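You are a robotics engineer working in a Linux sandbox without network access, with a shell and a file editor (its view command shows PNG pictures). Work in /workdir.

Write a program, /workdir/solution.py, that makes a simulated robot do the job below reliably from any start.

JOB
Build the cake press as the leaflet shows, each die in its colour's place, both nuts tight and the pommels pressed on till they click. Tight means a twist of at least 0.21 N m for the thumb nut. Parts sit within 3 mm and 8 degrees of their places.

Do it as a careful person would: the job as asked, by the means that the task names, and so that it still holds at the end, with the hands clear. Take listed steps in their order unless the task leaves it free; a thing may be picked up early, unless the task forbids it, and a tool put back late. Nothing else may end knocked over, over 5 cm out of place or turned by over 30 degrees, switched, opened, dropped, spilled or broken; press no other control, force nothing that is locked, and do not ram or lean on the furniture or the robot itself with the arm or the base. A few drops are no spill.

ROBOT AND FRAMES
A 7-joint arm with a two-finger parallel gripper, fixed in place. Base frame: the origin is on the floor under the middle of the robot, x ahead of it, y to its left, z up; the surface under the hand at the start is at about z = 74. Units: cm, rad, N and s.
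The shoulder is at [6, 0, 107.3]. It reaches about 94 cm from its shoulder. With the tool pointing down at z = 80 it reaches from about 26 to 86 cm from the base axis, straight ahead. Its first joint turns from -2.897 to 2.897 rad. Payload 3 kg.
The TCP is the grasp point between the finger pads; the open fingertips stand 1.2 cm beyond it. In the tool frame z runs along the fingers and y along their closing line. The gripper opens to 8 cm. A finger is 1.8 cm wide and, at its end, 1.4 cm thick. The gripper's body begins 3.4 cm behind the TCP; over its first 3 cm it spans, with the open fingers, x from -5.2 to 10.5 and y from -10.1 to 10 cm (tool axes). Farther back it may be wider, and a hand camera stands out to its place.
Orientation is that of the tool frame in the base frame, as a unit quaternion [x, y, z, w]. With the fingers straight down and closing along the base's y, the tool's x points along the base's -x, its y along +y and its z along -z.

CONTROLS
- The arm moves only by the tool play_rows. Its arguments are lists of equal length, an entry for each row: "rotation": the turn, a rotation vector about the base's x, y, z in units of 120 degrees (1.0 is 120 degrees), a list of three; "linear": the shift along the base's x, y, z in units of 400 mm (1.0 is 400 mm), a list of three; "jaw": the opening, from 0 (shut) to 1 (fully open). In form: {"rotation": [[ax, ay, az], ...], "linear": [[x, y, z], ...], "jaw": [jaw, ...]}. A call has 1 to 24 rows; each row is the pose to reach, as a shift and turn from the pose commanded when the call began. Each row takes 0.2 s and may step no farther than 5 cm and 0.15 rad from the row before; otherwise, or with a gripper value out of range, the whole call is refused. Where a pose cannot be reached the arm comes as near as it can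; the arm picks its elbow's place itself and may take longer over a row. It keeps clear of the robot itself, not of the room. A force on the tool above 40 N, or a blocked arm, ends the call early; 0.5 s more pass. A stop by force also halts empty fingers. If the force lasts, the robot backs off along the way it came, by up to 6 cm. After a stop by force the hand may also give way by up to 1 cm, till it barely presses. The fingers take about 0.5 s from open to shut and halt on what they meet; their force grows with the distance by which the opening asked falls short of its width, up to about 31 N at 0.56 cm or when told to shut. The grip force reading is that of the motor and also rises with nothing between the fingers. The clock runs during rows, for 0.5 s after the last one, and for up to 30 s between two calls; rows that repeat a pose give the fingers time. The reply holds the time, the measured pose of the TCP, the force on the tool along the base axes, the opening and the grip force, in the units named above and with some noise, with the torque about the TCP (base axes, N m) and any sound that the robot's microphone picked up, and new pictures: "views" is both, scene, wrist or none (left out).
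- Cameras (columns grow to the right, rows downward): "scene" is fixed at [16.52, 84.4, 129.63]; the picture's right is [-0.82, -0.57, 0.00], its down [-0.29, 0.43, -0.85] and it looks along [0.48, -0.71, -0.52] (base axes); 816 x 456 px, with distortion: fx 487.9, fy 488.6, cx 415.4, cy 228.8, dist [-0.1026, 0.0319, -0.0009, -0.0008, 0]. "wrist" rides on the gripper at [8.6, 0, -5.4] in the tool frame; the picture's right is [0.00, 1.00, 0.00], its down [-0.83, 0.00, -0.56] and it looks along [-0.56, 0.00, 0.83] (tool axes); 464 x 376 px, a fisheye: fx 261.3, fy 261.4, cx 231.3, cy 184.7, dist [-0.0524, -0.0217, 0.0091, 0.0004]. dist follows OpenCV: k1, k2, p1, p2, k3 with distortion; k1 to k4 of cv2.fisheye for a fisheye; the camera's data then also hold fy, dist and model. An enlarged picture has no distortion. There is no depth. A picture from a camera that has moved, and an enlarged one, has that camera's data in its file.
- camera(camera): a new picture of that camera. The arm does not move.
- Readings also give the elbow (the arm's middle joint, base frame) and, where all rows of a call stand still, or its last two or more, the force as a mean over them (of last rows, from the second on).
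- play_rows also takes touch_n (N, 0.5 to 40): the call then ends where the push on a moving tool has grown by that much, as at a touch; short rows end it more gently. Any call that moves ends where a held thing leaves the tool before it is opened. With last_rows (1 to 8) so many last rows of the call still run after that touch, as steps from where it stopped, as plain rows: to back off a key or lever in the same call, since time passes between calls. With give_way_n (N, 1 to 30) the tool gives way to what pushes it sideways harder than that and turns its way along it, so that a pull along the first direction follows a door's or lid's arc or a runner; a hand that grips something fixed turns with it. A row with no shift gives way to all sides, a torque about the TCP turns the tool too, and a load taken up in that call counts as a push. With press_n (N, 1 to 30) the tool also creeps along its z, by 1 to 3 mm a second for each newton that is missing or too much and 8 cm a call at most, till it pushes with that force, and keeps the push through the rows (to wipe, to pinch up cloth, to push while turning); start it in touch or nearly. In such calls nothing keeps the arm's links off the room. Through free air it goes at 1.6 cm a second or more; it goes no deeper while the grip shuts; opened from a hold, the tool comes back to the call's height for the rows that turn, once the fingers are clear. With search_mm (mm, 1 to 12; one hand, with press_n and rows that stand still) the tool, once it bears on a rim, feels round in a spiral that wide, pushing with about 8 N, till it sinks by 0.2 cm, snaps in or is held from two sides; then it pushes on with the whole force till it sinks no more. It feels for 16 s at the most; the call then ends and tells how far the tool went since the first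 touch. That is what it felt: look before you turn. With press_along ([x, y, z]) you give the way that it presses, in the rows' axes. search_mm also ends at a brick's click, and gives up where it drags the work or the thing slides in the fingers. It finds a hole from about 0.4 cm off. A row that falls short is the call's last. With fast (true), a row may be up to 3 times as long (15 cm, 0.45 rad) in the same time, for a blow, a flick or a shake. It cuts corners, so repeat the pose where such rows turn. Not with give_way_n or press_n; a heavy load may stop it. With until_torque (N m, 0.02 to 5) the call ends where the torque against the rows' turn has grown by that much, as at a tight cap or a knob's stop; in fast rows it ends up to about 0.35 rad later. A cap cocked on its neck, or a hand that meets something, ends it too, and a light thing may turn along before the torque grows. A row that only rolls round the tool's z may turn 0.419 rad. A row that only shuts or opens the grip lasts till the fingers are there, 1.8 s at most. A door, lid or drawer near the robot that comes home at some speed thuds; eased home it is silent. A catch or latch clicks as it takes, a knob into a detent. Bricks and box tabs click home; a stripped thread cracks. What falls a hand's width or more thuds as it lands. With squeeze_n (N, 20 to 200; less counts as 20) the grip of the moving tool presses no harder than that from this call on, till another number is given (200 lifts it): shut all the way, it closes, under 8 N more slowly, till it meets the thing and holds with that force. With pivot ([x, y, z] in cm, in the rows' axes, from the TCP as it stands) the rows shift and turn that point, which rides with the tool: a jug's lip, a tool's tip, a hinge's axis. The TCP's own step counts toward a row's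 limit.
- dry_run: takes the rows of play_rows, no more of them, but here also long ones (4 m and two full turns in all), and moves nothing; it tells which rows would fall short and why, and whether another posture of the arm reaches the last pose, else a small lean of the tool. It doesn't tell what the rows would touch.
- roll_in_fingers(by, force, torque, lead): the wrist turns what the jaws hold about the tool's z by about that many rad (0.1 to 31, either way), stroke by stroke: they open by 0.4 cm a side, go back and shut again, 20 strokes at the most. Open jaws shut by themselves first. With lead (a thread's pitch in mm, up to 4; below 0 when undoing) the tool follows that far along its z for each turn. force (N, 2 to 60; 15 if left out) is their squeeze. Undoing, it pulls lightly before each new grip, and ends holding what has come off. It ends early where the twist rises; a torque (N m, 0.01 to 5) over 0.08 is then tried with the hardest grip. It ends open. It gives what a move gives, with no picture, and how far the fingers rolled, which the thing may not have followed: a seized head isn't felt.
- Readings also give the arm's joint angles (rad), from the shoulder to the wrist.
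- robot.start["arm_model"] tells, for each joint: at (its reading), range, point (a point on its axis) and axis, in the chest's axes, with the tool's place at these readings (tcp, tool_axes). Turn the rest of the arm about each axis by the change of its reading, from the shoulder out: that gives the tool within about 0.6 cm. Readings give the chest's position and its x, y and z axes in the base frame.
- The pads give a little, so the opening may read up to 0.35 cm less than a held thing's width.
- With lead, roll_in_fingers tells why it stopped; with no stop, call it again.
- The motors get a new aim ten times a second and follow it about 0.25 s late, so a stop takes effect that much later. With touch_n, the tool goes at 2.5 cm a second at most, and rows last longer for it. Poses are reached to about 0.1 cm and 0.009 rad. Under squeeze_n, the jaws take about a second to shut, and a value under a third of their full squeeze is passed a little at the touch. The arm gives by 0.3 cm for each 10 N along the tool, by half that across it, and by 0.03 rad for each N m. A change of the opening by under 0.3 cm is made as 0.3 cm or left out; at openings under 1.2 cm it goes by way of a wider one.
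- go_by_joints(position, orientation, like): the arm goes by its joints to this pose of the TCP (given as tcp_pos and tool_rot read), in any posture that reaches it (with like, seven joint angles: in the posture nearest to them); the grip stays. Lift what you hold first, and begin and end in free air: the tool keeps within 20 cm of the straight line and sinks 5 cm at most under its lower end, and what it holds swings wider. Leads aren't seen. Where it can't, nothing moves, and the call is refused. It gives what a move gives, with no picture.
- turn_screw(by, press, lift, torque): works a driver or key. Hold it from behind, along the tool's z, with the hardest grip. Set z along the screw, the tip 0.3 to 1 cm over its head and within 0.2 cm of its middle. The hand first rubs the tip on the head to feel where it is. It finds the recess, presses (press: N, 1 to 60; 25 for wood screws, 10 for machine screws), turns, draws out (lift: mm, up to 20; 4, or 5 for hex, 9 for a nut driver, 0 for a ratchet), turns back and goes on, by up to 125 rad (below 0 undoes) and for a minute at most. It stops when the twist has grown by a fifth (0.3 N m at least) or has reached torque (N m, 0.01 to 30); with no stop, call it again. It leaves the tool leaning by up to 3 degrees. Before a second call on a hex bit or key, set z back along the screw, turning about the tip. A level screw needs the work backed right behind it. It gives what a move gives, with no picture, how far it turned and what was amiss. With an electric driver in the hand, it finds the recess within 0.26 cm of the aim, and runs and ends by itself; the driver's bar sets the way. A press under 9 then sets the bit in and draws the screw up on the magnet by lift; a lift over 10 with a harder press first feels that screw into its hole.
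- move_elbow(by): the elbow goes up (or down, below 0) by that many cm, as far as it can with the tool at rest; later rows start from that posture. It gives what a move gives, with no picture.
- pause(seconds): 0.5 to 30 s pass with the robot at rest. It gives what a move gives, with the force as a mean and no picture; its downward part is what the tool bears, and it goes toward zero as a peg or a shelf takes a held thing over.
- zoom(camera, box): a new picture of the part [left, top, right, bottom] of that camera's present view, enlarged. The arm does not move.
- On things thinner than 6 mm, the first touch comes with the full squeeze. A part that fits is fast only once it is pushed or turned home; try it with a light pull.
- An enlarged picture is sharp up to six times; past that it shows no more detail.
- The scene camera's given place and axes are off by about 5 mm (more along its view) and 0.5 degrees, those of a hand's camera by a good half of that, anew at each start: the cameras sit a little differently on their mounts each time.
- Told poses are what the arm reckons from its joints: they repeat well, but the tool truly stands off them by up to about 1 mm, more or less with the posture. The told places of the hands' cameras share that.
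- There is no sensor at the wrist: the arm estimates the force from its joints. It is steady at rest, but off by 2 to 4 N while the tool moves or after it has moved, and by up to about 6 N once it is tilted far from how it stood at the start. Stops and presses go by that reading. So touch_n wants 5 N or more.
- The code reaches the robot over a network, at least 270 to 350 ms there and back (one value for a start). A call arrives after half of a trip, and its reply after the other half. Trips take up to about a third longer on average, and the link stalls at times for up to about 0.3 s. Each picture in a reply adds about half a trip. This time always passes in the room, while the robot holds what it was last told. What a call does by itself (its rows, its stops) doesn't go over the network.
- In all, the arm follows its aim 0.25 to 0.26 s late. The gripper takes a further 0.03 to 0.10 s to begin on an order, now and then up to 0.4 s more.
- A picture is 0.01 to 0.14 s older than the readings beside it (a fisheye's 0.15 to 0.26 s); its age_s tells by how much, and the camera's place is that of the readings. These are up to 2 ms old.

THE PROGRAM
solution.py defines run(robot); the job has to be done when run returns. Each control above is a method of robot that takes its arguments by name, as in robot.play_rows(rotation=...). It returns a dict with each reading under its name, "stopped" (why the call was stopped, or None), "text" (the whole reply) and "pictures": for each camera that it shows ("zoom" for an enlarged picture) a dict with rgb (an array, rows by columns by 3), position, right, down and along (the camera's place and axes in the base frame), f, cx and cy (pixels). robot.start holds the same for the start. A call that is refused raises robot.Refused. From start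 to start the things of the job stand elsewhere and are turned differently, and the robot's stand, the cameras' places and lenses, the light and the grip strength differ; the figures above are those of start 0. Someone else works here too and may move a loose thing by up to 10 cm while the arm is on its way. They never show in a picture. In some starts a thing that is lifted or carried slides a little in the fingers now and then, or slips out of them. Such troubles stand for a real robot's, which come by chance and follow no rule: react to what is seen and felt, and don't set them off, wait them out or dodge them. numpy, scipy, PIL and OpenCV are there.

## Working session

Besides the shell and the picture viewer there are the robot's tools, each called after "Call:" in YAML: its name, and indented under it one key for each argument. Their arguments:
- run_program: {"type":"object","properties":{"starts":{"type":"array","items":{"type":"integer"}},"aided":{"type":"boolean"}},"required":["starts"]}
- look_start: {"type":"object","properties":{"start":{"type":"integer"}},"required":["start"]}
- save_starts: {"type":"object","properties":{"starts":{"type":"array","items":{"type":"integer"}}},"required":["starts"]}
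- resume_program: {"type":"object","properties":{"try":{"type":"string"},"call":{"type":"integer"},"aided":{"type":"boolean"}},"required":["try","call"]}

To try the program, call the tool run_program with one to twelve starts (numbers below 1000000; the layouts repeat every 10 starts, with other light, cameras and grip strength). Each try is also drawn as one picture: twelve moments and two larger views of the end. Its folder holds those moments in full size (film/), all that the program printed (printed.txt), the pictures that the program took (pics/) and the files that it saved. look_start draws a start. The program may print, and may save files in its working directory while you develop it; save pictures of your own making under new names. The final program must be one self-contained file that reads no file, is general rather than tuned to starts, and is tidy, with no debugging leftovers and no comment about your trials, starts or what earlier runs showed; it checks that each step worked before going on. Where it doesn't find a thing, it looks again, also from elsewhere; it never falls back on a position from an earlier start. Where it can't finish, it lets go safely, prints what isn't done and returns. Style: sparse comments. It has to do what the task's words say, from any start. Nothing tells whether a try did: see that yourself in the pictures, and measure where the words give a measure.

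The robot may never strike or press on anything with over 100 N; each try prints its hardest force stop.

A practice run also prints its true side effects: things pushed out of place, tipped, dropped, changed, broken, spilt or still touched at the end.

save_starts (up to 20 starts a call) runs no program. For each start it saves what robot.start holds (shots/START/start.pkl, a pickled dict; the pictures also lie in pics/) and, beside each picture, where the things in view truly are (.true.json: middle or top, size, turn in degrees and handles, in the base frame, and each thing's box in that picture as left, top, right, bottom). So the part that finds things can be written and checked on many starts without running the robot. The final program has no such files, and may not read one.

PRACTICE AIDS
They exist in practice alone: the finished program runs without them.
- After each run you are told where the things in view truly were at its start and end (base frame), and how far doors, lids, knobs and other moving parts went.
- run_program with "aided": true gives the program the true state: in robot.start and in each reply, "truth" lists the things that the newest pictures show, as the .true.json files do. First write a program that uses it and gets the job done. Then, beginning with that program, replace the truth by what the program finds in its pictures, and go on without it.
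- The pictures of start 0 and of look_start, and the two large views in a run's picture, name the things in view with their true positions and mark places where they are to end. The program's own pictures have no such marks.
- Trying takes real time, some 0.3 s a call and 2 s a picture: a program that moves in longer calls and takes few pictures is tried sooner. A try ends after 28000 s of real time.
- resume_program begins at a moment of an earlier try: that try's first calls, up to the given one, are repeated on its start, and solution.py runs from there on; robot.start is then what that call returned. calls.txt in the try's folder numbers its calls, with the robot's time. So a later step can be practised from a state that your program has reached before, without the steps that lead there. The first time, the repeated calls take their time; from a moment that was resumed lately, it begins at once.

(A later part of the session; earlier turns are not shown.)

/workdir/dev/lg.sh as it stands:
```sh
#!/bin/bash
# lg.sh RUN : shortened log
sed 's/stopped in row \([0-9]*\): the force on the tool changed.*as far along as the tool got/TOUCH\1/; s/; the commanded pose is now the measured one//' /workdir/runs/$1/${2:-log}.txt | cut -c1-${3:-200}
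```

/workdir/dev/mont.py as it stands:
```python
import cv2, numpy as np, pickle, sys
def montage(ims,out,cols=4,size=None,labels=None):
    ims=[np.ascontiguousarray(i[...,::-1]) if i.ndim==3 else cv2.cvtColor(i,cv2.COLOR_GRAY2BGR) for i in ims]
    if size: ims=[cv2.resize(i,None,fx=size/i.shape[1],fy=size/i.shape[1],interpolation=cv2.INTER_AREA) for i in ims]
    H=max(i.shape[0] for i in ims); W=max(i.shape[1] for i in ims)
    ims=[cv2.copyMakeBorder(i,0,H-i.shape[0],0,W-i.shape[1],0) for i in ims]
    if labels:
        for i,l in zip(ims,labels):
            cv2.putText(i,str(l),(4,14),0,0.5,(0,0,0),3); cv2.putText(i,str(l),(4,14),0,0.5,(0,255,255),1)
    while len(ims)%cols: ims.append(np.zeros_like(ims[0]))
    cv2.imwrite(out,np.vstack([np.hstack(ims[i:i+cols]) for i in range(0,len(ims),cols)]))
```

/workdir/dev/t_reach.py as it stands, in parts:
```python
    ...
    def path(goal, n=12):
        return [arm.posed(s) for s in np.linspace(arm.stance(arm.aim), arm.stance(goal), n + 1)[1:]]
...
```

Call:
run_program:
  starts: [41,42,44,45,47,49]
  aided: true

```text
start 41: the program ran to its end; ended at 1794 s after 738 calls; force stops 0; side effects: none; picture: runs/037_start41/film.png
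truly, at the start (base frame, cm): press base middle [63.5, -7.5, 79.1], turned -89.0 degrees; bed plate middle [74.5, -5.5, 75.6], turned -86.0 degrees; guide bar middle [46.9, -5.1, 74.5], turned 71.0 degrees; yellow pattern die middle [76.9, 34.3, 74.8], turned 44.0 degrees; forming tube middle [71.8, 20.6, 75.7], turned -16.0 degrees; plunger middle [53.0, -26.2, 78.6], turned 8.0 degrees; guide bush middle [40.2, -23.6, 74.9], turned 70.0 degrees; red pattern die middle [35.0, 8.6, 74.8], turned 151.0 degrees; forming tube middle [83.1, 24.2, 75.7], turned -32.0 degrees; plunger middle [64.8, -36.8, 78.6], turned -84.0 degrees; guide bush middle [59.3, -39.0, 74.9], turned 175.0 degrees; green pattern die middle [47.5, 29.3, 74.8], turned 143.0 degrees; forming tube middle [56.2, 17.4, 75.7], turned 160.0 degrees; plunger middle [73.5, -26.5, 78.6], turned -158.0 degrees; guide bush middle [54.2, -49.3, 74.9], turned -26.0 degrees; black pommel middle [67.1, -30.2, 75.4], turned -97.0 degrees
truly, at the end (base frame, cm): press base middle [63.5, -7.5, 79.1], turned -89.0 degrees; bed plate middle [63.5, -7.5, 76.0], turned 91.0 degrees; guide bar middle [46.9, -5.1, 74.5], turned 71.0 degrees; yellow pattern die middle [63.3, 0.2, 76.4], turned -97.0 degrees; forming tube middle [72.4, 0.4, 76.7], turned -90.0 degrees; plunger middle [53.0, -26.2, 78.6], turned 8.0 degrees; guide bush middle [40.2, -23.6, 74.9], turned 70.0 degrees; forming tube middle [56.1, 21.1, 75.7], turned -27.0 degrees; plunger middle [64.8, -36.8, 78.6], turned -84.0 degrees; guide bush middle [59.3, -39.0, 74.9], turned 175.0 degrees; green pattern die middle [63.7, -15.3, 76.4], turned -157.0 degrees; forming tube middle [63.6, -7.5, 77.3], turned 140.0 degrees; plunger middle [73.5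, -26.5, 78.6], turned -158.0 degrees; guide bush middle [54.2, -49.3, 74.9], turned -26.0 degrees; black pommel middle [67.1, -30.2, 75.4], turned -97.0 degrees; black pommel middle [73.3, -40.1, 75.4], turned 109.0 degrees
Try 1: the part slipped out of the fingers.
Try 1: the part slipped out of the fingers.
Try 1: the part slipped out of the fingers.
Try 1: the part slipped out of the fingers.
Try 2: the green die was not seen on its seat.
Try 1: the part slipped out of the fingers.
Try 2: the tube is no longer where it was seen.
Try 1: the part slipped out of the fingers.
Try 2: the tube was not seen on its seat.
Try 3: the tube is no longer where it was seen.
Try 4: the tube is no longer where it was seen.
Try 5: the tube is no longer where it was seen.
Try 6: the tube is no longer where it was seen.
Try 7: the tube is no longer where it was seen.
Try 8: the tube is no longer where it was seen.
Try 9: the tube is no longer where it was seen.
Stopped, as 9 tries failed. Not fitted: tube, tube, plunger, plunger, plunger, guide bar, bush, bush, bush, thumb nut, thumb nut, pommel, pommel, pommel.

start 42: the program ran to its end; ended at 833 s after 394 calls; force stops 0; side effects: none; picture: runs/037_start42/film.png
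truly, at the start (base frame, cm): press base middle [62.3, 9.5, 79.1], turned -93.0 degrees; bed plate middle [75.8, 6.9, 75.6], turned -94.0 degrees; guide bar middle [42.9, 2.6, 74.5], turned -138.0 degrees; yellow pattern die middle [56.1, 30.7, 74.8], turned -41.0 degrees; forming tube middle [54.2, 39.5, 75.7], turned -90.0 degrees; plunger middle [61.4, -34.0, 78.6], turned 150.0 degrees; guide bush middle [70.2, -37.0, 74.9], turned 102.0 degrees; red pattern die middle [76.0, 47.3, 74.8], turned 78.0 degrees; forming tube middle [68.0, 32.8, 75.7], turned 164.0 degrees; plunger middle [53.8, -19.1, 78.6], turned 85.0 degrees; guide bush middle [63.4, -15.0, 74.9], turned -100.0 degrees; green pattern die middle [58.7, 49.5, 74.8], turned -158.0 degrees; forming tube middle [49.4, 22.9, 75.7], turned 179.0 degrees; plunger middle [77.0, -34.0, 78.6], turned 77.0 degrees; guide bush middle [42.0, -13.8, 74.9], turned 94.0 degrees; black pommel middle [38.1, -21.3, 75.4], turned -25.0 degrees
truly, at the end (base frame, cm): press base middle [62.3, 9.5, 79.1], turned -93.0 degrees; bed plate middle [62.3, 9.5, 76.0], turned -93.0 degrees; guide bar middle [42.9, 2.6, 74.5], turned -138.0 degrees; yellow pattern die middle [62.8, 17.3, 76.4], turned 131.0 degrees; forming tube middle [54.2, 39.5, 75.7], turned -90.0 degrees; plunger middle [61.4, -34.0, 78.6], turned 150.0 degrees; guide bush middle [70.2, -37.0, 74.9], turned 102.0 degrees; red pattern die middle [62.3, 9.6, 76.4], turned 53.0 degrees; forming tube middle [68.0, 32.8, 75.7], turned 164.0 degrees; plunger middle [53.8, -19.1, 78.6], turned 85.0 degrees; guide bush middle [63.4, -15.0, 74.9], turned -100.0 degrees; green pattern die middle [38.8, 36.3, 76.2], turned 61.0 degrees; forming tube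 middle [49.4, 22.9, 75.7], turned 179.0 degrees; plunger middle [77.0, -34.0, 78.6], turned 77.0 degrees; guide bush middle [42.0, -13.8, 74.9], turned 94.0 degrees; black pommel middle [38.1, -21.3, 75.4], turned -25.0 degrees
Try 1: the part slipped out of the fingers.
Try 2: the part slipped out of the fingers.
Try 1: the part slipped out of the fingers.
Try 1: the part slipped out of the fingers.
Try 1: the part slipped out of the fingers.
Try 2: the green die is no longer where it was seen.
Try 3: the green die is no longer where it was seen.
Try 4: the green die is no longer where it was seen.
Try 5: the green die is no longer where it was seen.
Try 6: the green die is no longer where it was seen.
Try 7: the green die is no longer where it was seen.
Try 8: the green die is no longer where it was seen.
Try 9: the green die is no longer where it was seen.
Stopped, as 9 tries failed. Not fitted: green die, tube, tube, tube, plunger, plunger, plunger, guide bar, bush, bush, bush, thumb nut, thumb nut, pommel, pommel, pommel.

start 44: the program ran to its end; ended at 3047 s after 1357 calls; force stops 0; side effects: none; picture: runs/037_start44/film.png
truly, at the start (base frame, cm): press base middle [67.8, 2.5, 79.1], turned -88.0 degrees; bed plate middle [81.1, 8.1, 75.6], turned -89.0 degrees; guide bar middle [48.0, 21.0, 74.5], turned -142.0 degrees; yellow pattern die middle [73.7, 30.7, 74.8], turned -90.0 degrees; forming tube middle [64.5, 40.6, 75.7], turned 56.0 degrees; plunger middle [71.4, -27.2, 78.6], turned -112.0 degrees; guide bush middle [71.1, -17.7, 74.9], turned 159.0 degrees; red pattern die middle [68.6, 47.5, 74.8], turned -89.0 degrees; forming tube middle [52.3, 39.2, 75.7], turned -7.0 degrees; plunger middle [61.5, -28.1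, 78.6], turned -146.0 degrees; guide bush middle [59.7, -9.1, 74.9], turned -173.0 degrees; green pattern die middle [88.1, 32.5, 74.8], turned 72.0 degrees; forming tube middle [65.3, 24.0, 75.7], turned -80.0 degrees; plunger middle [60.1, -19.9, 78.6], turned 15.0 degrees; guide bush middle [77.4, -14.2, 74.9], turned -166.0 degrees; black pommel middle [84.4, -16.4, 75.4], turned 105.0 degrees
truly, at the end (base frame, cm): press base middle [67.8, 2.5, 79.1], turned -88.0 degrees; bed plate middle [67.7, 2.5, 76.0], turned -88.0 degrees; guide bar middle [67.8, 2.5, 82.3], turned -88.0 degrees; forming tube middle [67.5, 10.3, 77.3], turned -48.0 degrees; plunger middle [67.5, 10.2, 81.8], turned -72.0 degrees; guide bush middle [67.9, -5.3, 82.7], turned 77.0 degrees; forming tube middle [67.9, -5.3, 77.3], turned 59.0 degrees; plunger middle [67.9, -5.3, 81.8], turned -57.0 degrees; guide bush middle [67.8, 2.5, 82.7], turned -133.0 degrees; forming tube middle [67.6, 2.5, 77.3], turned -105.0 degrees; plunger middle [67.7, 2.5, 81.8], turned 41.0 degrees; guide bush middle [67.5, 10.3, 82.7], turned 5.0 degrees; black pommel middle [67.8, 2.5, 86.7], turned -125.0 degrees; black pommel middle [67.5, 10.2, 86.6], turned -153.0 degrees; black pommel middle [67.9, -5.3, 86.6], turned 69.0 degrees; thumb nut middle [67.4, 16.0, 83.6], turned 115.0 degrees
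Try 1: the part slipped out of the fingers.
Try 2: the hand has no room to fit the bed plate.
Try 1: the part slipped out of the fingers.
Try 1: the part slipped out of the fingers.
Try 2: the yellow die was not seen on its seat.
Try 1: the part slipped out of the fingers.
Try 1: the part slipped out of the fingers.
Try 1: the part slipped out of the fingers.
Try 1: the part slipped out of the fingers.
Try 1: the part slipped out of the fingers.
Try 1: the part slipped out of the fingers.
Try 1: the part slipped out of the fingers.
Try 1: the part slipped out of the fingers.
Try 1: the part slipped out of the fingers.
Try 1: the part slipped out of the fingers.
Try 2: the bush was not seen on its seat.
Try 1: the part slipped out of the fingers.
Try 2: the part slipped out of the fingers.
Try 1: the part slipped out of the fingers.
Try 1: the part slipped out of the fingers.
Try 1: the part slipped out of the fingers.
Try 2: the part slipped out of the fingers.
Try 3: the hand met something on its way.
Try 1: the part slipped out of the fingers.
Try 1: the part slipped out of the fingers.
The press is built.

start 45: the program ran to its end; ended at 3960 s after 1616 calls; force stops 1, the hardest at 40 N; side effects: none; picture: runs/037_start45/film.png
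truly, at the start (base frame, cm): press base middle [63.3, 3.6, 79.1], turned -91.0 degrees; bed plate middle [73.9, 5.8, 75.6], turned -91.0 degrees; guide bar middle [52.8, 6.1, 74.5], turned -86.0 degrees; yellow pattern die middle [72.0, 34.9, 74.8], turned 21.0 degrees; forming tube middle [44.7, 46.3, 75.7], turned -168.0 degrees; plunger middle [47.2, -37.3, 78.6], turned 90.0 degrees; guide bush middle [55.0, -21.7, 74.9], turned -98.0 degrees; red pattern die middle [52.3, 37.0, 74.8], turned -11.0 degrees; forming tube middle [59.0, 27.0, 75.7], turned 84.0 degrees; plunger middle [52.9, -14.5, 78.6], turned -171.0 degrees; guide bush middle [62.3, -20.4, 74.9], turned -127.0 degrees; green pattern die middle [67.8, 44.2, 74.8], turned -127.0 degrees; forming tube middle [73.5, 26.1, 75.7], turned 7.0 degrees; plunger middle [68.6, -19.4, 78.6], turned 94.0 degrees; guide bush middle [64.9, -43.6, 74.9], turned -86.0 degrees; black pommel middle [48.5, -31.0, 75.4], turned 66.0 degrees
truly, at the end (base frame, cm): press base middle [63.2, 3.6, 79.1], turned -92.0 degrees; bed plate middle [63.2, 3.5, 76.0], turned -92.0 degrees; guide bar middle [63.3, 3.6, 82.3], turned -92.0 degrees; forming tube middle [62.9, -4.3, 77.3], turned -58.0 degrees; plunger middle [62.9, -4.3, 81.8], turned 42.0 degrees; guide bush middle [63.5, 11.4, 82.7], turned 24.0 degrees; forming tube middle [63.1, 3.5, 77.3], turned 61.0 degrees; plunger middle [63.2, 3.6, 81.8], turned -105.0 degrees; guide bush middle [63.2, 3.6, 82.7], turned 144.0 degrees; forming tube middle [63.4, 11.3, 77.3], turned -150.0 degrees; plunger middle [63.4, 11.3, 81.8], turned 91.0 degrees; guide bush middle [63.0, -4.2, 82.7], turned -169.0 degrees; black pommel middle [62.9, -4.3, 86.6], turned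 -62.0 degrees; black pommel middle [63.4, 11.3, 86.6], turned 110.0 degrees; black pommel middle [63.3, 3.6, 86.7], turned 159.0 degrees; thumb nut middle [63.6, 17.1, 83.6], turned -131.0 degrees
Try 1: the green die is no longer where it was seen.
Try 2: the part slipped out of the fingers.
Try 1: the part slipped out of the fingers.
Try 2: the tube was not seen on its seat.
Try 1: the part slipped out of the fingers.
Try 1: the part slipped out of the fingers.
Try 2: the tube was not seen on its seat.
Try 3: the tube is no longer where it was seen.
Try 1: the part slipped out of the fingers.
Try 2: the plunger was not seen on its seat.
Try 1: the part slipped out of the fingers.
Try 1: the part slipped out of the fingers.
Try 2: the plunger was not seen on its seat.
Try 3: the hand met something on its way.
Try 1: the part slipped out of the fingers.
Try 2: the bush was not seen on its seat.
Try 3: the part slipped out of the fingers.
Try 1: the part slipped out of the fingers.
Try 2: the part slipped out of the fingers.
Try 1: the part slipped out of the fingers.
Try 2: the bush was not seen on its seat.
Try 1: the part slipped out of the fingers.
Try 2: the thumb nut was not seen on its seat.
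Try 1: the part slipped out of the fingers.
Try 2: the thumb nut was not seen on its seat.
Try 1: the part slipped out of the fingers.
Try 2: the pommel was not seen on its seat.
Try 1: the part slipped out of the fingers.
Try 1: the part slipped out of the fingers.
The press is built.

start 47: the program ran to its end; ended at 3080 s after 1380 calls; force stops 0; side effects: none; picture: runs/037_start47/film.png
truly, at the start (base frame, cm): press base middle [67.3, 9.4, 79.1], turned -88.0 degrees; bed plate middle [79.4, 17.4, 75.6], turned -96.0 degrees; guide bar middle [50.3, 7.7, 74.5], turned 121.0 degrees; yellow pattern die middle [51.9, 44.8, 74.8], turned -170.0 degrees; forming tube middle [48.5, 27.7, 75.7], turned -87.0 degrees; plunger middle [55.5, -14.2, 78.6], turned 4.0 degrees; guide bush middle [62.2, -11.9, 74.9], turned -176.0 degrees; red pattern die middle [78.4, 39.3, 74.8], turned -163.0 degrees; forming tube middle [41.5, 43.5, 75.7], turned 143.0 degrees; plunger middle [77.2, -10.8, 78.6], turned 44.0 degrees; guide bush middle [48.2, -21.7, 74.9], turned -54.0 degrees; green pattern die middle [59.9, 54.3, 74.8], turned 174.0 degrees; forming tube middle [69.6, 37.4, 75.7], turned 176.0 degrees; plunger middle [70.2, -20.8, 78.6], turned -102.0 degrees; guide bush middle [57.8, -24.2, 74.9], turned 68.0 degrees; black pommel middle [71.9, -28.5, 75.4], turned -39.0 degrees
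truly, at the end (base frame, cm): press base middle [67.3, 9.4, 79.1], turned -88.0 degrees; bed plate middle [67.3, 9.4, 76.0], turned -88.0 degrees; guide bar middle [67.3, 9.4, 82.3], turned -88.0 degrees; forming tube middle [67.0, 17.1, 77.3], turned -122.0 degrees; plunger middle [67.0, 17.2, 81.9], turned -93.0 degrees; guide bush middle [67.1, 17.2, 82.7], turned -117.0 degrees; forming tube middle [67.5, 1.6, 77.3], turned 169.0 degrees; plunger middle [67.3, 9.4, 81.8], turned -60.0 degrees; guide bush middle [67.3, 9.4, 82.7], turned 133.0 degrees; forming tube middle [67.3, 9.4, 77.3], turned 158.0 degrees; plunger middle [67.6, 1.6, 81.8], turned -166.0 degrees; guide bush middle [67.7, 1.6, 82.7], turned -108.0 degrees; black pommel middle [71.9, -28.5, 75.4], turned -39.0 degrees; black pommel middle [67.6, -35.5, 75.4], turned -130.0 degrees; black pommel middle [83.0, -26.5, 75.4], turned -160.0 degrees; thumb nut middle [66.8, 22.9, 83.6], turned 69.0 degrees
Try 1: the part slipped out of the fingers.
Try 1: the part slipped out of the fingers.
Try 2: the yellow die was not seen on its seat.
Try 1: the part slipped out of the fingers.
Try 2: the green die was not seen on its seat.
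Try 1: the part slipped out of the fingers.
Try 2: the tube was not seen on its seat.
Try 1: the tube is no longer where it was seen.
Try 2: the part slipped out of the fingers.
Try 3: the tube was not seen on its seat.
Try 1: the part slipped out of the fingers.
Try 1: the part slipped out of the fingers.
Try 2: the plunger was not seen on its seat.
Try 1: the part slipped out of the fingers.
Try 2: the plunger has slid in the fingers.
Try 1: the part slipped out of the fingers.
Try 2: the plunger was not seen on its seat.
Try 1: the part slipped out of the fingers.
Try 1: the part slipped out of the fingers.
Try 1: the part slipped out of the fingers.
Try 1: the part slipped out of the fingers.
Try 1: the part slipped out of the fingers.
Try 1: the part slipped out of the fingers.
Try 2: the thumb nut is no longer where it was seen.
Try 3: the thumb nut is no longer where it was seen.
Try 4: the thumb nut is no longer where it was seen.
Try 5: the thumb nut is no longer where it was seen.
Try 6: the thumb nut is no longer where it was seen.
Try 7: the thumb nut is no longer where it was seen.
Try 8: the thumb nut is no longer where it was seen.
Try 9: the thumb nut is no longer where it was seen.
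Stopped, as 9 tries failed. Not fitted: thumb nut, pommel, pommel, pommel.

start 49: the program ran to its end; ended at 1731 s after 848 calls; force stops 1, the hardest at 40 N; side effects: none; picture: runs/037_start49/film.png
truly, at the start (base frame, cm): press base middle [62.9, 5.0, 79.1], turned -90.0 degrees; bed plate middle [72.9, 5.6, 75.6], turned -88.0 degrees; guide bar middle [53.7, 3.2, 74.5], turned -87.0 degrees; yellow pattern die middle [45.7, 41.0, 74.8], turned -110.0 degrees; forming tube middle [61.6, 28.3, 75.7], turned -167.0 degrees; plunger middle [58.8, -19.7, 78.6], turned -87.0 degrees; guide bush middle [59.7, -28.0, 74.9], turned -10.0 degrees; red pattern die middle [74.1, 30.0, 74.8], turned 76.0 degrees; forming tube middle [43.6, 17.9, 75.7], turned 114.0 degrees; plunger middle [33.9, -28.9, 78.6], turned 2.0 degrees; guide bush middle [90.7, -26.4, 74.9], turned -25.0 degrees; green pattern die middle [80.3, 11.6, 74.8], turned -2.0 degrees; forming tube middle [58.2, 42.2, 75.7], turned -110.0 degrees; plunger middle [46.7, -25.3, 78.6], turned 159.0 degrees; guide bush middle [46.4, -35.8, 74.9], turned 105.0 degrees; black pommel middle [52.2, -42.7, 75.4], turned 84.0 degrees
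truly, at the end (base frame, cm): 
Try 1: the bush is no longer where it was seen.
Try 1: the part slipped out of the fingers.
Try 1: the part slipped out of the fingers.
Try 2: the yellow die was not seen on its seat.
Try 1: the part slipped out of the fingers.
Try 2: the green die was not seen on its seat.
Try 1: the part slipped out of the fingers.
Try 2: the tube was not seen on its seat.
Try 3: the tube is no longer where it was seen.
Try 1: the part slipped out of the fingers.
Try 2: the tube was not seen on its seat.
Try 3: the tube is no longer where it was seen.
Try 1: the part slipped out of the fingers.
Try 1: the part slipped out of the fingers.
Try 2: the hand met something on its way.
Try 1: the hand cannot get at the bush.
Try 2: the hand cannot get at the bush.
Try 3: the hand cannot get at the bush.
Try 4: the hand cannot get at the bush.
Try 5: the hand cannot get at the bush.
Try 6: the hand cannot get at the bush.
Try 7: the hand cannot get at the bush.
Try 8: the hand cannot get at the bush.
Try 1: the hand cannot get at the bush.
Try 2: the hand cannot get at the bush.
Try 3: the hand cannot get at the bush.
Try 4: the hand cannot get at the bush.
Try 5: the hand cannot get at the bush.
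Try 6: the hand cannot get at the bush.
Try 7: the hand cannot get at the bush.
Try 8: the hand cannot get at the bush.
Try 9: the hand cannot get at the bush.
Stopped, as 9 tries failed. Not fitted: bush, bush, thumb nut, thumb nut, pommel, pommel, pommel.
```

```bash
cd /workdir; dev/lg.sh 037_start49 log 200 | grep -n "bush" | grep -v ranked | head -70
```

```text
12:#40 inspect [46.3 -35.85 74.05] [bush thumb nut]
14:#41 inspect [59.23 -27.925 74.05] [bush thumb nut]
26:#54 inspect [67.554 66.501 74.05] [bush pommel]
32:#59 inspect [67.872 66.122 74.05] [bush pommel]
40:#67 inspect [90.4 -26.419 74.05] [bush thumb nut]
61:#110 make room bush [90.637 -26.456 74.03]
69:#134 sight bush 0.77 [-0.004 0.029 0.1] [0 0 -0] [181.632 -10.261 -32.81]
72:#144 again bush 0.729 [84.563 -28.792 75.076] 0
73:#145 inspect [84.396 -28.733 74.05] [bush]
77:#151 sight bush 0.117 [0.397 0.843 -0.001] [-0 -0 -0] [15 -1.333 -14.837]
78:#151 TROUBLE the bush is no longer where it was seen
356:#754 again bush 0.032 [84.494 -29.335 75.022] 0
357:#755 inspect [84.294 -29.259 74.05] [bush]
360:#756 inspect [90.84 -33.959 74.05] [bush thumb nut]
362:#756 TROUBLE the hand cannot get at the bush
363:#760 again bush 0.858 [90.963 -33.998 74.99] 0
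364:#760 TROUBLE the hand cannot get at the bush
365:#764 again bush 0.845 [90.962 -33.963 74.986] 0
366:#764 TROUBLE the hand cannot get at the bush
367:#768 again bush 0.838 [90.97 -33.951 74.983] 0
368:#768 TROUBLE the hand cannot get at the bush
369:#772 again bush 0.829 [90.934 -33.936 74.979] 0
370:#772 TROUBLE the hand cannot get at the bush
371:#776 again bush 0.835 [90.956 -33.966 74.976] 0
372:#776 TROUBLE the hand cannot get at the bush
373:#780 again bush 0.843 [90.972 -33.969 74.974] 0
374:#780 TROUBLE the hand cannot get at the bush
375:#784 again bush 0.85 [90.994 -33.972 74.973] 0
376:#785 inspect [59.659 -28.028 74.035] [bush]
380:#788 TROUBLE the hand cannot get at the bush
381:#793 again bush 0.739 [59.796 -28.075 74.867] 1.119
382:#796 sight bush 0.595 [0.168 -0.017 0.015] [0.409 -0.392 -0] [15 0 -0]
384:#801 hold bush 0.972 [0.242 -0.013 2.205] [0.262 0.002 -0.164] [-0.012 1.528 -0] 2.5
385:#804 hold bush 0.94 [0.234 -0.012 2.211] [-0.008 0.001 0.007] [-0.016 0.019 0] 2.5
386:#804 target bush 0.882 [-0.171 0.366 0.009] [-0.394 -0.089 -0.007] 32.535
387:#808 lowered bush 0.077 [-0.019 0.029 0.077] [-1.5 -0.9 0.3]
388:#811 seated bush 0.758 [-0.05 0.012 0.043]
390:#814 again bush 0.84 [91.023 -33.942 74.973] 0
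391:#814 TROUBLE the hand cannot get at the bush
392:#818 again bush 0.846 [90.999 -33.977 74.972] 0
393:#818 TROUBLE the hand cannot get at the bush
394:#822 again bush 0.84 [90.985 -34.001 74.969] 0
395:#822 TROUBLE the hand cannot get at the bush
396:#826 again bush 0.839 [91.002 -33.985 74.968] 0
397:#826 TROUBLE the hand cannot get at the bush
398:#830 again bush 0.84 [90.989 -33.975 74.967] 0
399:#830 TROUBLE the hand cannot get at the bush
400:#834 again bush 0.85 [90.988 -33.982 74.967] 0
401:#834 TROUBLE the hand cannot get at the bush
402:#838 again bush 0.847 [90.99 -33.975 74.964] 0
403:#838 TROUBLE the hand cannot get at the bush
404:#842 again bush 0.841 [90.962 -33.985 74.963] 0
405:#842 TROUBLE the hand cannot get at the bush
406:#846 again bush 0.852 [91.01 -33.962 74.961] 0
407:#846 TROUBLE the hand cannot get at the bush
```

```bash
cd /workdir; dev/lg.sh 037_start41 log 200 | sed -n '/state05/,$p' | head -60; echo ......;  dev/lg.sh 037_start42 log 200 | sed -n '/state03/,$p' | head -50; echo ......; dev/lg.sh 037_start47 log 200 | sed -n '/state15/,$p' | head -50
```

```text
#334 STEP state05.pkl
#339 sight tube 0.738 [0.013 -0.041 0.077] [0 -0 0] [15 0 -0]
#342 grip 4.88 43.1
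#344 hold tube 0.746 [-0.043 -0.06 3.082] [-0.002 -0.045 0.038] [0.067 0.191 0] 4.88
#344 INJECT at [66.889 0.385 84.906]
#347 TRUTH [[[72.4 0.4 76.7] 79] [[83.1 24.2 75.7] 0] [[63.6 -7.5 77.3] 0]]
#347 TROUBLE the part slipped out of the fingers
#351 seated tube 0.093 [0.163 -0.168 -0.329]
#351 TROUBLE the tube was not seen on its seat
#357 base support 0.708
#357 base again [-0.062 0.009 -0] 0.054
#360 inspect [57.787 7.661 74.02] [tube]
#360   ranked [[tube 90 0.35 -26 [57.799 8.862 76.484]] [tube 0 0.13 -91 [59.336 9.245 75.672]]]
#360   ranked [[tube 48 0.52 5 ^ [59.215 5.131 79.629]] [tube 132 0.52 4 ^ [59.22 5.129 79.68]] [tube 132 0.51 1 ^ [57.387 5.767 77.492]]]
#361 inspect [68.865 -4.495 74.02] [tube]
#361   ranked [[tube 90 0.19 -210 [67.555 -3.283 76.482]] [tube 0 0.15 -234 [67.273 -3.444 75.695]]]
#361   ranked [[tube 111 0.75 64 ^ [67.966 -2.688 78.03]] [tube 69 0.74 63 ^ [67.991 -2.689 78.012]] [tube 111 0.72 56 ^ [67.697 -6.425 77.092]]]
#364   ranked [[tube 111 0.51 3 ^ [67.969 -2.699 78.039]] [tube 69 0.51 3 ^ [67.99 -2.702 78.009]] [tube 111 0.48 -4 ^ [68.175 -6.061 78.37]]]
#373 inspect [67.405 43.127 74.02] [tube]
#373   ranked [[tube 90 0.21 -62 [67.291 44.634 76.477]] [tube 0 0.09 -103 [66.093 44.455 75.671]]]
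#373   ranked [[tube 100 0.34 -41 ^ [66.924 44.789 77.366]] [tube 81 0.24 -68 ^ [66.644 44.921 76.208]] [tube 91 0.23 -70 ^ [67.558 45.021 76.945]]]
#374 inspect [61.027 43.089 74.02] [tube]
#374   ranked [[tube 90 0.53 13 [61.059 44.138 76.482]] [tube 0 0.12 -95 [61.867 43.822 75.669]]]
#374   ranked [[tube 91 0.75 64 ^ [61.076 44.709 76.736]] [tube 89 0.75 63 ^ [61.105 44.76 76.667]] [tube 85 0.38 -32 ^ [59.993 44.009 77.075]]]
#377   ranked [[tube 89 0.44 -16 ^ [61.097 44.928 76.304]] [tube 91 0.44 -16 ^ [61.067 44.912 76.301]]]
#378 inspect [93.305 12.519 74.02] [tube]
#378   ranked [[tube 90 0.21 -50 [94.497 10.938 76.48]] [tube 0 0.15 -84 [91.908 13.618 75.669]]]
#378   ranked [[tube 84 0.75 65 ^ [92.182 12.951 76.622]] [tube 96 0.76 63 ^ [92.373 12.996 77.607]] [tube 101 0.77 57 ^ [93.694 11.463 77.217]]]
#381   ranked [[tube 96 0.48 -4 ^ [93.008 12.822 76.825]] [tube 101 0.4 -19 ^ [91.464 12.024 80.414]]]
#382 inspect [67.626 51.895 74.02] [tube]
#382   ranked [[tube 90 0.31 -37 [67.668 52.655 76.475]] [tube 0 0.12 -92 [68.516 53.49 75.67]]]
#382   ranked [[tube 101 0.55 12 ^ [66.51 51.637 77.94]] [tube 79 0.54 9 ^ [66.632 52.079 77.153]] [tube 85 0.38 -27 ^ [68.439 50.172 77.135]]]
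#383 inspect [61.057 49.92 74.02] [tube]
#383   ranked [[tube 90 0.46 2 [61.156 51.225 76.473]] [tube 0 0.17 -79 [61.885 51.225 75.669]]]
#383   ranked [[tube 89 0.74 62 ^ [61.117 51.335 76.331]] [tube 91 0.73 60 ^ [61.104 49.167 77.173]] [tube 83 0.41 -24 ^ [59.588 50.53 77.154]]]
#386   ranked [[tube 89 0.45 -13 ^ [61.112 51.518 76.073]] [tube 91 0.42 -21 ^ [61.081 49.928 76.074]]]
#387 inspect [54.771 46.067 74.02] [tube]
#387   ranked [[tube 90 0.2 -64 [55.045 47.425 76.48]] [tube 0 0.11 -98 [56.246 45.995 75.668]]]
#387   ranked [[tube 84 0.38 -32 ^ [56.053 48.004 77.041]] [tube 89 0.28 -56 ^ [55.131 47.538 77.09]] [tube 52 0.22 -71 ^ [56.719 45.701 78.455]]]
#390 inspect [60.567 -47.394 74.02] [tube]
#390   ranked [[tube 90 0.39 -15 [60.697 -46.52 76.474]] [tube 0 0.2 -70 [61.613 -47.113 75.671]]]
#390   ranked [[tube 92 0.47 -8 ^ [60.729 -45.95 76.629]] [tube 92 0.44 -15 ^ [60.797 -44.244 79.285]] [tube 131 0.24 -71 ^ [59.312 -46.515 77.074]]]
#391 inspect [75.451 -59.648 74.02] [tube]
#391   ranked [[tube 90 0.19 -72 [77.001 -58.049 76.474]] [tube 0 0.11 -94 [74.462 -59.283 75.668]]]
#391   ranked [[tube 131 0.69 49 ^ [74.078 -59.669 76.901]] [tube 49 0.69 49 ^ [74.954 -59.243 77.346]] [tube 49 0.69 48 ^ [76.564 -59.235 77.354]]]
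#394   ranked [[tube 49 0.36 -37 ^ [76.304 -59.995 76.48]]]
#397 inspect [64.869 32.756 73.977] [thumb nut]
#397   ranked [[thumb nut 0 1 19 [64.918 32.79 74.805]] [thumb nut 180 1 19 [65.343 33.216 74.807]] [thumb nut 90 0.73 6 [65.3 33.357 75.594]]]
#398 inspect [58.399 -7.95 74.02] [tube]
#398   ranked [[tube 90 0.2 -207 [59.841 -8.56 76.48]] [tube 0 0.19 -232 [60.081 -9.128 75.672]]]
#398   ranked [[tube 121 0.73 59 ^ [59.127 -8.199 78.888]] [tube 121 0.73 59 ^ [59.282 -8.279 78.632]] [tube 58 0.72 57 ^ [56.462 -7.99 78.357]]]
#401   ranked [[tube 58 0.42 -19 ^ [55.577 -7.503 79.761]] [tube 60 0.4 -26 ^ [57.091 -7.469 80.573]]]
#402 inspect [66.919 43.009 74.02] [tube]
#402   ranked [[tube 90 0.3 -34 [67.108 44.011 76.479]] [tube 0 0.18 -53 [67.988 43.878 75.668]]]
#402   ranked [[tube 52 0.48 -5 ^ [64.865 43.235 77.515]] [tube 128 0.47 -7 ^ [64.922 43.28 77.494]] [tube 72 0.39 -12 ^ [67.608 43.496 77.14]]]
#405 inspect [58.457 -8.407 74.02] [tube]
#405   ranked [[tube 90 0.18 -70 [59.54 -8.654 76.474]] [tube 0 0.17 -79 [59.417 -9.204 75.675]]]
#405   ranked [[tube 121 0.74 61 ^ [59.066 -8.734 79.02]] [tube 121 0.74 61 ^ [60.293 -7.444 76.953]] [tube 121 0.74 61 ^ [60.251 -9.091 77.081]]]
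#408   ranked [[tube 60 0.45 -13 ^ [57.619 -8.538 79.674]] [tube 58 0.41 -24 ^ [55.503 -8.478 79.893]]]
#409 inspect [67.52 7.104 74.02] [tube]
......
#194 STEP state03.pkl
#199 sight green die 0.899 [0.111 -0.001 0.009] [-0 0 -0] [15 0 -0]
#202 grip 4.24 43.2
#204 hold green die 0.893 [0.017 -0.043 2.059] [0.037 -0.037 -0.035] [-0.174 0.203 -0] 4.24
#204 INJECT at [56.925 9.571 82.134]
#207 TRUTH [[[53.9 11.6 75.8] 180]]
#207 TROUBLE the part slipped out of the fingers
#211 inspect [55.254 10.761 74.07] [green die]
#211   ranked [[green die 0 0.23 -49 [54.234 11.771 74.891]] [green die 90 0.19 -52 [54.021 11.629 76.268]] [green die 180 0.25 -66 [54.244 11.741 74.945]]]
#211   ranked [[green die 180 0.7 67 ^ [53.824 11.542 75.829]] [green die 180 0.69 65 ^ [53.827 11.543 75.825]] [green die 180 0.69 65 ^ [53.828 11.543 75.822]]]
#214   ranked [[green die 180 0.69 64 ^ [53.86 11.559 75.775]] [green die 180 0.69 64 ^ [53.861 11.559 75.774]] [green die 180 0.69 64 ^ [53.861 11.559 75.774]]]
#217 again green die 0.697 [53.876 11.537 75.78] 179.896
#220 sight green die 0.748 [-0.012 0.17 0.063] [0.594 0.526 0.001] [121.466 13.671 13.671]
#223 grip 4.29 43.3
#225 hold green die 0.789 [-0.025 -0.04 -0.051] [-0.004 -0.047 -0.045] [0.205 0.212 -0] 4.29
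#225 park [38.333 36.256 76.536] 102.105 90 [90.408 -38.689 -43.879]
#230 hold green die 0.793 [-0.023 -0.039 -0.053] [0.002 0.001 -0.002] [-0.153 0.117 -0] 4.29
#231 set down [-0 0.002 -0.087] TOUCH13 [1.326 0.667 -0.201 2.136 -1.012 1.056 -0.426]
#236 again green die 0.625 [38.123 35.494 76.269] 90
#237 inspect [38.459 35.88 74.07] [green die]
#237   ranked [[green die 90 0.63 33 [38.13 35.504 76.259]] [green die 0 0.15 -66 [37.615 35.905 74.87]] [green die 180 0.17 -95 [38.837 34.493 74.87]]]
#237   ranked [[green die 90 0.69 35 ^ [37.569 34.922 77.487]] [green die 90 0.63 33 [38.13 35.504 76.259]] [green die 90 0.62 32 ^ [38.121 35.503 76.271]]]
#240   ranked [[green die 90 0.54 10 ^ [38.149 35.534 76.204]] [green die 90 0.53 9 ^ [38.147 35.53 76.213]] [green die 90 0.54 6 ^ [38.161 35.543 76.17]]]
#241 inspect [38.551 36.054 74.07] [green die]
#241   ranked [[green die 90 0.62 32 [38.125 35.477 76.243]] [green die 0 0.17 -62 [37.562 35.928 74.865]] [green die 180 0.17 -93 [38.908 34.546 74.875]]]
#241   ranked [[green die 90 0.62 33 ^ [38.143 35.504 76.184]] [green die 90 0.62 33 ^ [38.142 35.503 76.187]] [green die 90 0.62 32 [38.125 35.477 76.243]]]
#244   ranked [[green die 90 0.54 10 ^ [38.15 35.514 76.168]] [green die 90 0.53 9 ^ [38.149 35.514 76.17]] [green die 90 0.49 7 [38.154 35.507 76.172]]]
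#244 TROUBLE the green die is no longer where it was seen
#248 inspect [38.66 35.768 74.07] [green die]
#248   ranked [[green die 90 0.7 70 [38.157 35.476 76.253]] [green die 0 0.2 -56 [37.408 36.118 74.869]] [green die 180 0.21 -82 [38.491 36.153 74.875]]]
#248   ranked [[green die 90 0.7 70 [38.157 35.476 76.253]] [green die 90 0.74 65 ^ [38.224 35.525 76.1]] [green die 90 0.72 59 ^ [38.21 35.515 76.128]]]
#251   ranked [[green die 90 0.58 35 [38.138 35.466 76.299]] [green die 90 0.58 23 ^ [38.088 35.432 76.423]] [green die 90 0.58 22 ^ [38.084 35.429 76.431]]]
#254 again green die 0.568 [38.111 35.44 76.296] 90
#255 inspect [38.478 35.849 74.07] [green die]
#255   ranked [[green die 90 0.55 19 [38.136 35.465 76.244]] [green die 0 0.19 -59 [37.49 35.897 74.866]] [green die 180 0.16 -96 [39.026 34.639 74.867]]]
#255   ranked [[green die 90 0.65 28 ^ [37.562 34.875 77.438]] [green die 89 0.63 25 ^ [37.565 34.839 77.478]] [green die 90 0.55 19 [38.136 35.465 76.244]]]
#258   ranked [[green die 90 0.52 6 ^ [38.207 35.566 76.052]] [green die 90 0.47 4 [38.204 35.534 76.108]] [green die 90 0.46 -6 ^ [38.214 35.554 76.058]]]
#259 inspect [38.568 36.03 74.07] [green die]
#259   ranked [[green die 90 0.5 15 [38.144 35.473 76.267]] [green die 0 0.17 -62 [37.61 35.837 74.868]] [green die 180 0.17 -92 [38.938 34.513 74.876]]]
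#259   ranked [[green die 90 0.64 27 ^ [37.595 34.905 77.41]] [green die 90 0.57 18 ^ [38.193 35.524 76.148]] [green die 86 0.45 -9 ^ [37.567 34.631 77.731]]]
#262   ranked [[green die 90 0.51 2 ^ [38.16 35.495 76.212]] [green die 90 0.47 -5 ^ [38.159 35.49 76.221]]]
#262 TROUBLE the green die is no longer where it was seen
#266 inspect [38.65 35.747 74.07] [green die]
#266   ranked [[green die 90 0.7 68 [38.129 35.464 76.249]] [green die 0 0.2 -57 [37.171 35.941 74.871]] [green die 180 0.22 -77 [38.478 36.137 74.87]]]
#266   ranked [[green die 90 0.7 68 [38.129 35.464 76.249]] [green die 90 0.71 59 ^ [38.186 35.507 76.113]] [green die 90 0.7 55 ^ [38.19 35.509 76.106]]]
#269   ranked [[green die 90 0.58 35 [38.142 35.473 76.22]] [green die 90 0.6 27 ^ [38.132 35.471 76.236]] [green die 90 0.59 26 ^ [38.142 35.477 76.214]]]
#272 again green die 0.534 [38.16 35.477 76.219] 90
#273 inspect [38.495 35.851 74.07] [green die]
#273   ranked [[green die 90 0.54 16 [38.148 35.462 76.236]] [green die 0 0.16 -65 [37.47 35.832 74.868]] [green die 180 0.15 -99 [38.905 34.463 74.868]]]
#273   ranked [[green die 90 0.64 25 ^ [37.594 34.893 77.385]] [green die 89 0.63 25 ^ [37.577 34.835 77.465]] [green die 91 0.56 17 ^ [38.217 35.514 76.093]]]
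......
#1266 STEP state15.pkl
#1271 sight thumb nut 1 [0.044 0.052 0.024] [-0 -0 0] [15 0 -0]
#1274 grip 3.13 25.8
#1276 hold thumb nut 0.989 [0.077 -0.024 1.551] [0.075 -0.021 -0.054] [-0.03 0.033 -0] 3.13
#1277 INJECT at [59.868 -2.848 84.442]
#1280 TRUTH []
#1280 TROUBLE the part slipped out of the fingers
#1284 inspect [56.749 2.822 74.04] [thumb nut]
#1284   ranked [[thumb nut 180 0.95 125 [57.152 2.992 74.824]] [thumb nut 0 0.68 36 [56.91 2.904 74.784]] [thumb nut 40 0.55 15 [56.886 3.017 75.27]]]
#1287 again thumb nut 0.936 [57.195 2.979 74.822] 180
#1290 sight thumb nut 0.881 [0.006 -0.082 0.011] [-0 -0 -0] [-18.343 -1.251 -4.669]
#1293 grip 3.11 25.7
#1295 hold thumb nut 0.779 [0.043 -0.034 -0.301] [0.035 -0.03 -0.097] [-0.036 1.419 -0.001] 3.11
#1295 park [49.667 2.88 75.726] 179.07 180 [-18.441 -1.39 -5.321]
#1298 hold thumb nut 0.857 [-0.056 -0.027 -0.208] [-0.099 0.007 0.094] [-0.082 0.747 0] 3.11
#1299 set down [0.191 -0.025 -0.064] TOUCH12 [0.059 0.435 -0.038 2.585 -0.302 0.031 0.581]
#1304 again thumb nut 0.932 [49.738 2.944 74.867] 180
#1307 sight thumb nut 0.995 [-0.006 0.012 0.001] [-0 0 -0] [71.135 -47.33 12.682]
#1310 grip 3.11 26
#1312 hold thumb nut 1 [-0.012 -0.012 0.056] [-0.072 -0.017 0.076] [0.004 -1.192 0] 3.11
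#1312 park [49.941 2.123 75.91] 99.637 90 [102.259 28.979 7.758]
#1315 hold thumb nut 1 [0.042 -0.013 0.01] [0.055 -0.001 -0.046] [-0.03 0.258 -0] 3.11
#1316 set down [0.02 -0.08 0.01] TOUCH12 [-0.806 0.59 0.665 2.426 0.251 0.482 -2.257]
#1322 again thumb nut 0.649 [49.864 2.422 75.655] 90
#1323 inspect [50.047 2.43 74.04] [thumb nut]
#1323   ranked [[thumb nut 90 0.66 33 [49.882 2.4 75.657]] [thumb nut 40 0.4 -9 [49.51 2.309 75.251]] [thumb nut 0 0.3 -24 [50.009 3.101 74.864]]]
#1323   ranked [[thumb nut 93 0.77 44 ^ [48.654 2.262 77.393]] [thumb nut 83 0.71 34 ^ [48.525 2.765 77.397]] [thumb nut 90 0.66 33 [49.882 2.4 75.657]]]
#1326   ranked [[thumb nut 86 0.65 19 ^ [48.896 2.815 77.024]] [thumb nut 90 0.49 7 [49.914 2.409 75.619]] [thumb nut 85 0.52 2 ^ [48.84 2.787 76.832]]]
#1329 sight thumb nut 0.289 [0.533 -0.807 -0.001] [1.034 0.438 19.296] [99.092 28.389 5.923]
#1329 TROUBLE the thumb nut is no longer where it was seen
#1333 again thumb nut 0.743 [48.837 2.917 77.012] 86.743
#1336 sight thumb nut 0.297 [1.011 -0.72 -0.001] [1.302 0.373 12.72] [99.457 28.335 6.173]
#1336 TROUBLE the thumb nut is no longer where it was seen
#1340 again thumb nut 0.716 [48.602 2.866 77.009] 87.062
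#1343 sight thumb nut 0.289 [0.954 -0.798 0] [0 0.001 17.143] [99.235 28.365 6.036]
#1343 TROUBLE the thumb nut is no longer where it was seen
#1347 again thumb nut 0.727 [48.825 2.93 77.012] 86.869
#1350 sight thumb nut 0.291 [0.996 -0.806 -0.001] [0.578 0.149 9.121] [99.332 28.347 6.119]
#1350 TROUBLE the thumb nut is no longer where it was seen
#1354 again thumb nut 0.632 [48.954 2.971 77.016] 86.652
#1357 sight thumb nut 0.273 [0.908 -0.742 -0.001] [0.655 0.206 10.429] [99.744 28.297 6.347]
#1357 TROUBLE the thumb nut is no longer where it was seen
#1361 again thumb nut 0.724 [48.617 2.863 77.014] 86.838
#1364 sight thumb nut 0.291 [0.909 -0.767 -0.001] [0.421 0.181 18.707] [99.238 28.365 6.035]
#1364 TROUBLE the thumb nut is no longer where it was seen
#1368 again thumb nut 0.712 [48.544 2.885 77.015] 86.812
#1371 sight thumb nut 0.292 [0.917 -0.861 -0.001] [0.654 0.244 17.225] [99.169 28.369 6.018]
#1371 TROUBLE the thumb nut is no longer where it was seen
#1375 again thumb nut 0.705 [48.806 2.93 77.017] 86.725
#1378 sight thumb nut 0.295 [0.781 -0.804 0] [-0.065 -0.022 15.782] [99.279 28.352 6.094]
```

```bash
cd /workdir; python - <<'EOF'
import sys,glob,cv2
sys.path.insert(0,'/workdir/dev')
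from mont import montage
fs=[]
for d,ns in (('037_start42',(236,237,248,254)),('037_start47',(1322,1323,1329,1333))):
    for n in ns:
        g=sorted(glob.glob(f'runs/{d}/fit_{n:04d}_*.jpg')); fs+= [g[1] if len(g)>2 and '42' in d else g[2] if len(g)>2 else g[0]]
print(fs)
montage([cv2.imread(f)[...,::-1] for f in fs],'/tmp/m0.png',4,size=420)
EOF
dev/lg.sh 037_start41 log 200 | sed -n '/state05/,$p' | grep -v "ranked\|inspect" | head -60; ls runs/037_start41/pics | head -5;  ls runs/037_start41/pics | wc -l; cat dev/raw.py; sed -n 1,200p dev/strayset.py
```

```text
['runs/037_start42/fit_0236_082.jpg', 'runs/037_start42/fit_0237_084.jpg', 'runs/037_start42/fit_0248_106.jpg', 'runs/037_start42/fit_0254_116.jpg', 'runs/037_start47/fit_1322_780.jpg', 'runs/037_start47/fit_1323_783.jpg', 'runs/037_start47/fit_1329_793.jpg', 'runs/037_start47/fit_1333_794.jpg']
#334 STEP state05.pkl
#339 sight tube 0.738 [0.013 -0.041 0.077] [0 -0 0] [15 0 -0]
#342 grip 4.88 43.1
#344 hold tube 0.746 [-0.043 -0.06 3.082] [-0.002 -0.045 0.038] [0.067 0.191 0] 4.88
#344 INJECT at [66.889 0.385 84.906]
#347 TRUTH [[[72.4 0.4 76.7] 79] [[83.1 24.2 75.7] 0] [[63.6 -7.5 77.3] 0]]
#347 TROUBLE the part slipped out of the fingers
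#351 seated tube 0.093 [0.163 -0.168 -0.329]
#351 TROUBLE the tube was not seen on its seat
#357 base support 0.708
#357 base again [-0.062 0.009 -0] 0.054
#462 again tube 0.138 [66.947 -20.34 79.311] 135.67
#481 sight tube 0.225 [0.035 -0.476 -0] [-0.089 0.292 15.851] [10.334 0.358 -15.541]
#481 TROUBLE the tube is no longer where it was seen
#486 again tube 0.503 [67.258 -8.889 80.146] 62.74
#502 sight tube 0.248 [0.988 -0.22 -0.003] [-0.071 -0.068 9.304] [5.237 0.264 -11.214]
#502 TROUBLE the tube is no longer where it was seen
#507 again tube 0.153 [68.157 -4.269 77.223] 59.924
#514 sight tube 0.252 [-0.174 0.741 -0.002] [-0.105 -1.195 -12.752] [3.194 0.339 -14.496]
#514 TROUBLE the tube is no longer where it was seen
#519 again tube 0.15 [69.37 -1.889 77.933] 92.902
#534 sight tube 0.722 [0.026 -0.014 0.091] [-0 0 -0] [20 4.874 -6.371]
#537 grip 4.95 43
#539 hold tube 0.728 [0.397 -0.05 2.761] [0.04 -0.039 0.061] [-0.014 0.386 -0] 4.95
#539 park [56.139 21.117 73.982] 0.285 0 [19.657 5.746 -6.263]
#542 hold tube 0.787 [0.406 -0.054 2.759] [0.009 -0.004 -0.002] [0.056 0.101 -0] 4.95
#543 set down [0.007 -0.075 0.009] TOUCH12 [0.686 0.562 -0.215 2.251 0.663 0.243 -0.869]
#685 again tube 0.343 [55.95 73.603 77.822] 61.55
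#699 sight tube 0.163 [-0.281 -0.652 0.001] [-0.861 -0.103 11.759] [182.401 36.803 -23.274]
#699 TROUBLE the tube is no longer where it was seen
#704 again tube 0.594 [58.403 74.06 76.912] 123.399
#713 sight tube 0.146 [0.247 0.498 -0.001] [0.022 0.094 9.365] [174.972 28.481 -23.996]
#713 TROUBLE the tube is no longer where it was seen
#718 again tube 0.652 [56.665 73.139 78.186] 123.84
#723 sight tube 0.144 [-0.537 0.428 -0.003] [-1.958 -0.071 5.376] [180 30.612 -21.21]
#723 TROUBLE the tube is no longer where it was seen
#728 again tube 0.712 [56.106 73.162 78.193] 123.538
#736 sight tube 0.133 [-0.26 0.41 -0.002] [-0.42 -0.038 6.146] [180 30.725 -21.047]
#736 TROUBLE the tube is no longer where it was seen
#738 end 2055.796 634.176
000_scene.json
000_scene.png
000_wrist.json
000_wrist.png
003_zoom.json
652
exec(open('/workdir/dev/pics.py').read())
run=sys.argv[1]; get,d=views('runs/'+run); ims=[]
for n in map(int,sys.argv[2:]):
    try: get(n)
    except ValueError: n-=1
    v=get(n); im=np.clip(v.rgb*min(2.2,115/v.rgb.mean()),0,255).astype(np.uint8); im=cv2.resize(im,(400,400)); cv2.putText(im,str(n),(5,25),0,.8,(255,255,0),2); ims.append(im)
while len(ims)%4 and len(ims)>4: ims.append(ims[0]*0)
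Image.fromarray(np.vstack([np.hstack(ims[i:i+4]) for i in range(0,len(ims),4)])).save('/tmp/m0.png')
exec(open('/workdir/dev/pics.py').read())
common.note=lambda *a:None
def nums(s): return np.array(re.findall(r'-?[\d.]+',s),float)
def cases(runs):
    out=[]
    for run in runs:
        truth=None; st=None
        for l in open(f'/workdir/runs/{run}/log.txt'):
            n=int(l.split()[0][1:])
            if ' STEP ' in l: st=l.split()[-1]
            elif ' INJECT at' in l: at=nums(l.split('at')[1]); kind=leaflet()[int(st[5:7])].kind
            elif ' TRUTH ' in l: truth=nums(l.split('TRUTH')[1]).reshape(-1,4); tk=kind
            elif ' grip ' in l and truth is not None: truth=None
            elif ' inspect ' in l and truth is not None and l.rstrip().endswith(f'[{tk.name}]'):
                place=nums(l.split('inspect')[1].split(']')[0])
                out.append((run,n,st,tk.name,place,truth))
    return out
_G={}
def setup(c):
    run,n,st,name,place,truth=c
    if run not in _G: _G[run]=views('/workdir/runs/'+run)[0]
    b=load(f'/workdir/runs/{run}/{st}'); v=_G[run](n); kind=_KINDS[name]
    b.room.things=[t for t in b.room.things if t.fitted or t.kind is not kind]
    loose=[t for t in truth if not any(np.linalg.norm(x.middle-t[:3])<1 for x in b.room.things)]
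    seen=[t for t in loose if v.shows(t[None,:3],30)[0] and not v.hidden(t[None,:3])[0] and np.linalg.norm(np.cross(t[:3]-place-1.3*Z,unit(v.pose.p-place-1.3*Z)))<max(2.5,kind.height/2+.5)]
    return b,v,kind,place,(seen[0] if seen else None)
if __name__=='__main__':
    C=cases(sys.argv[1:]); pos=0
    for c in C:
        b,v,kind,place,t=setup(c)
        if t is not None: pos+=1; print(c[:4],t)
    print(len(C),pos)
```

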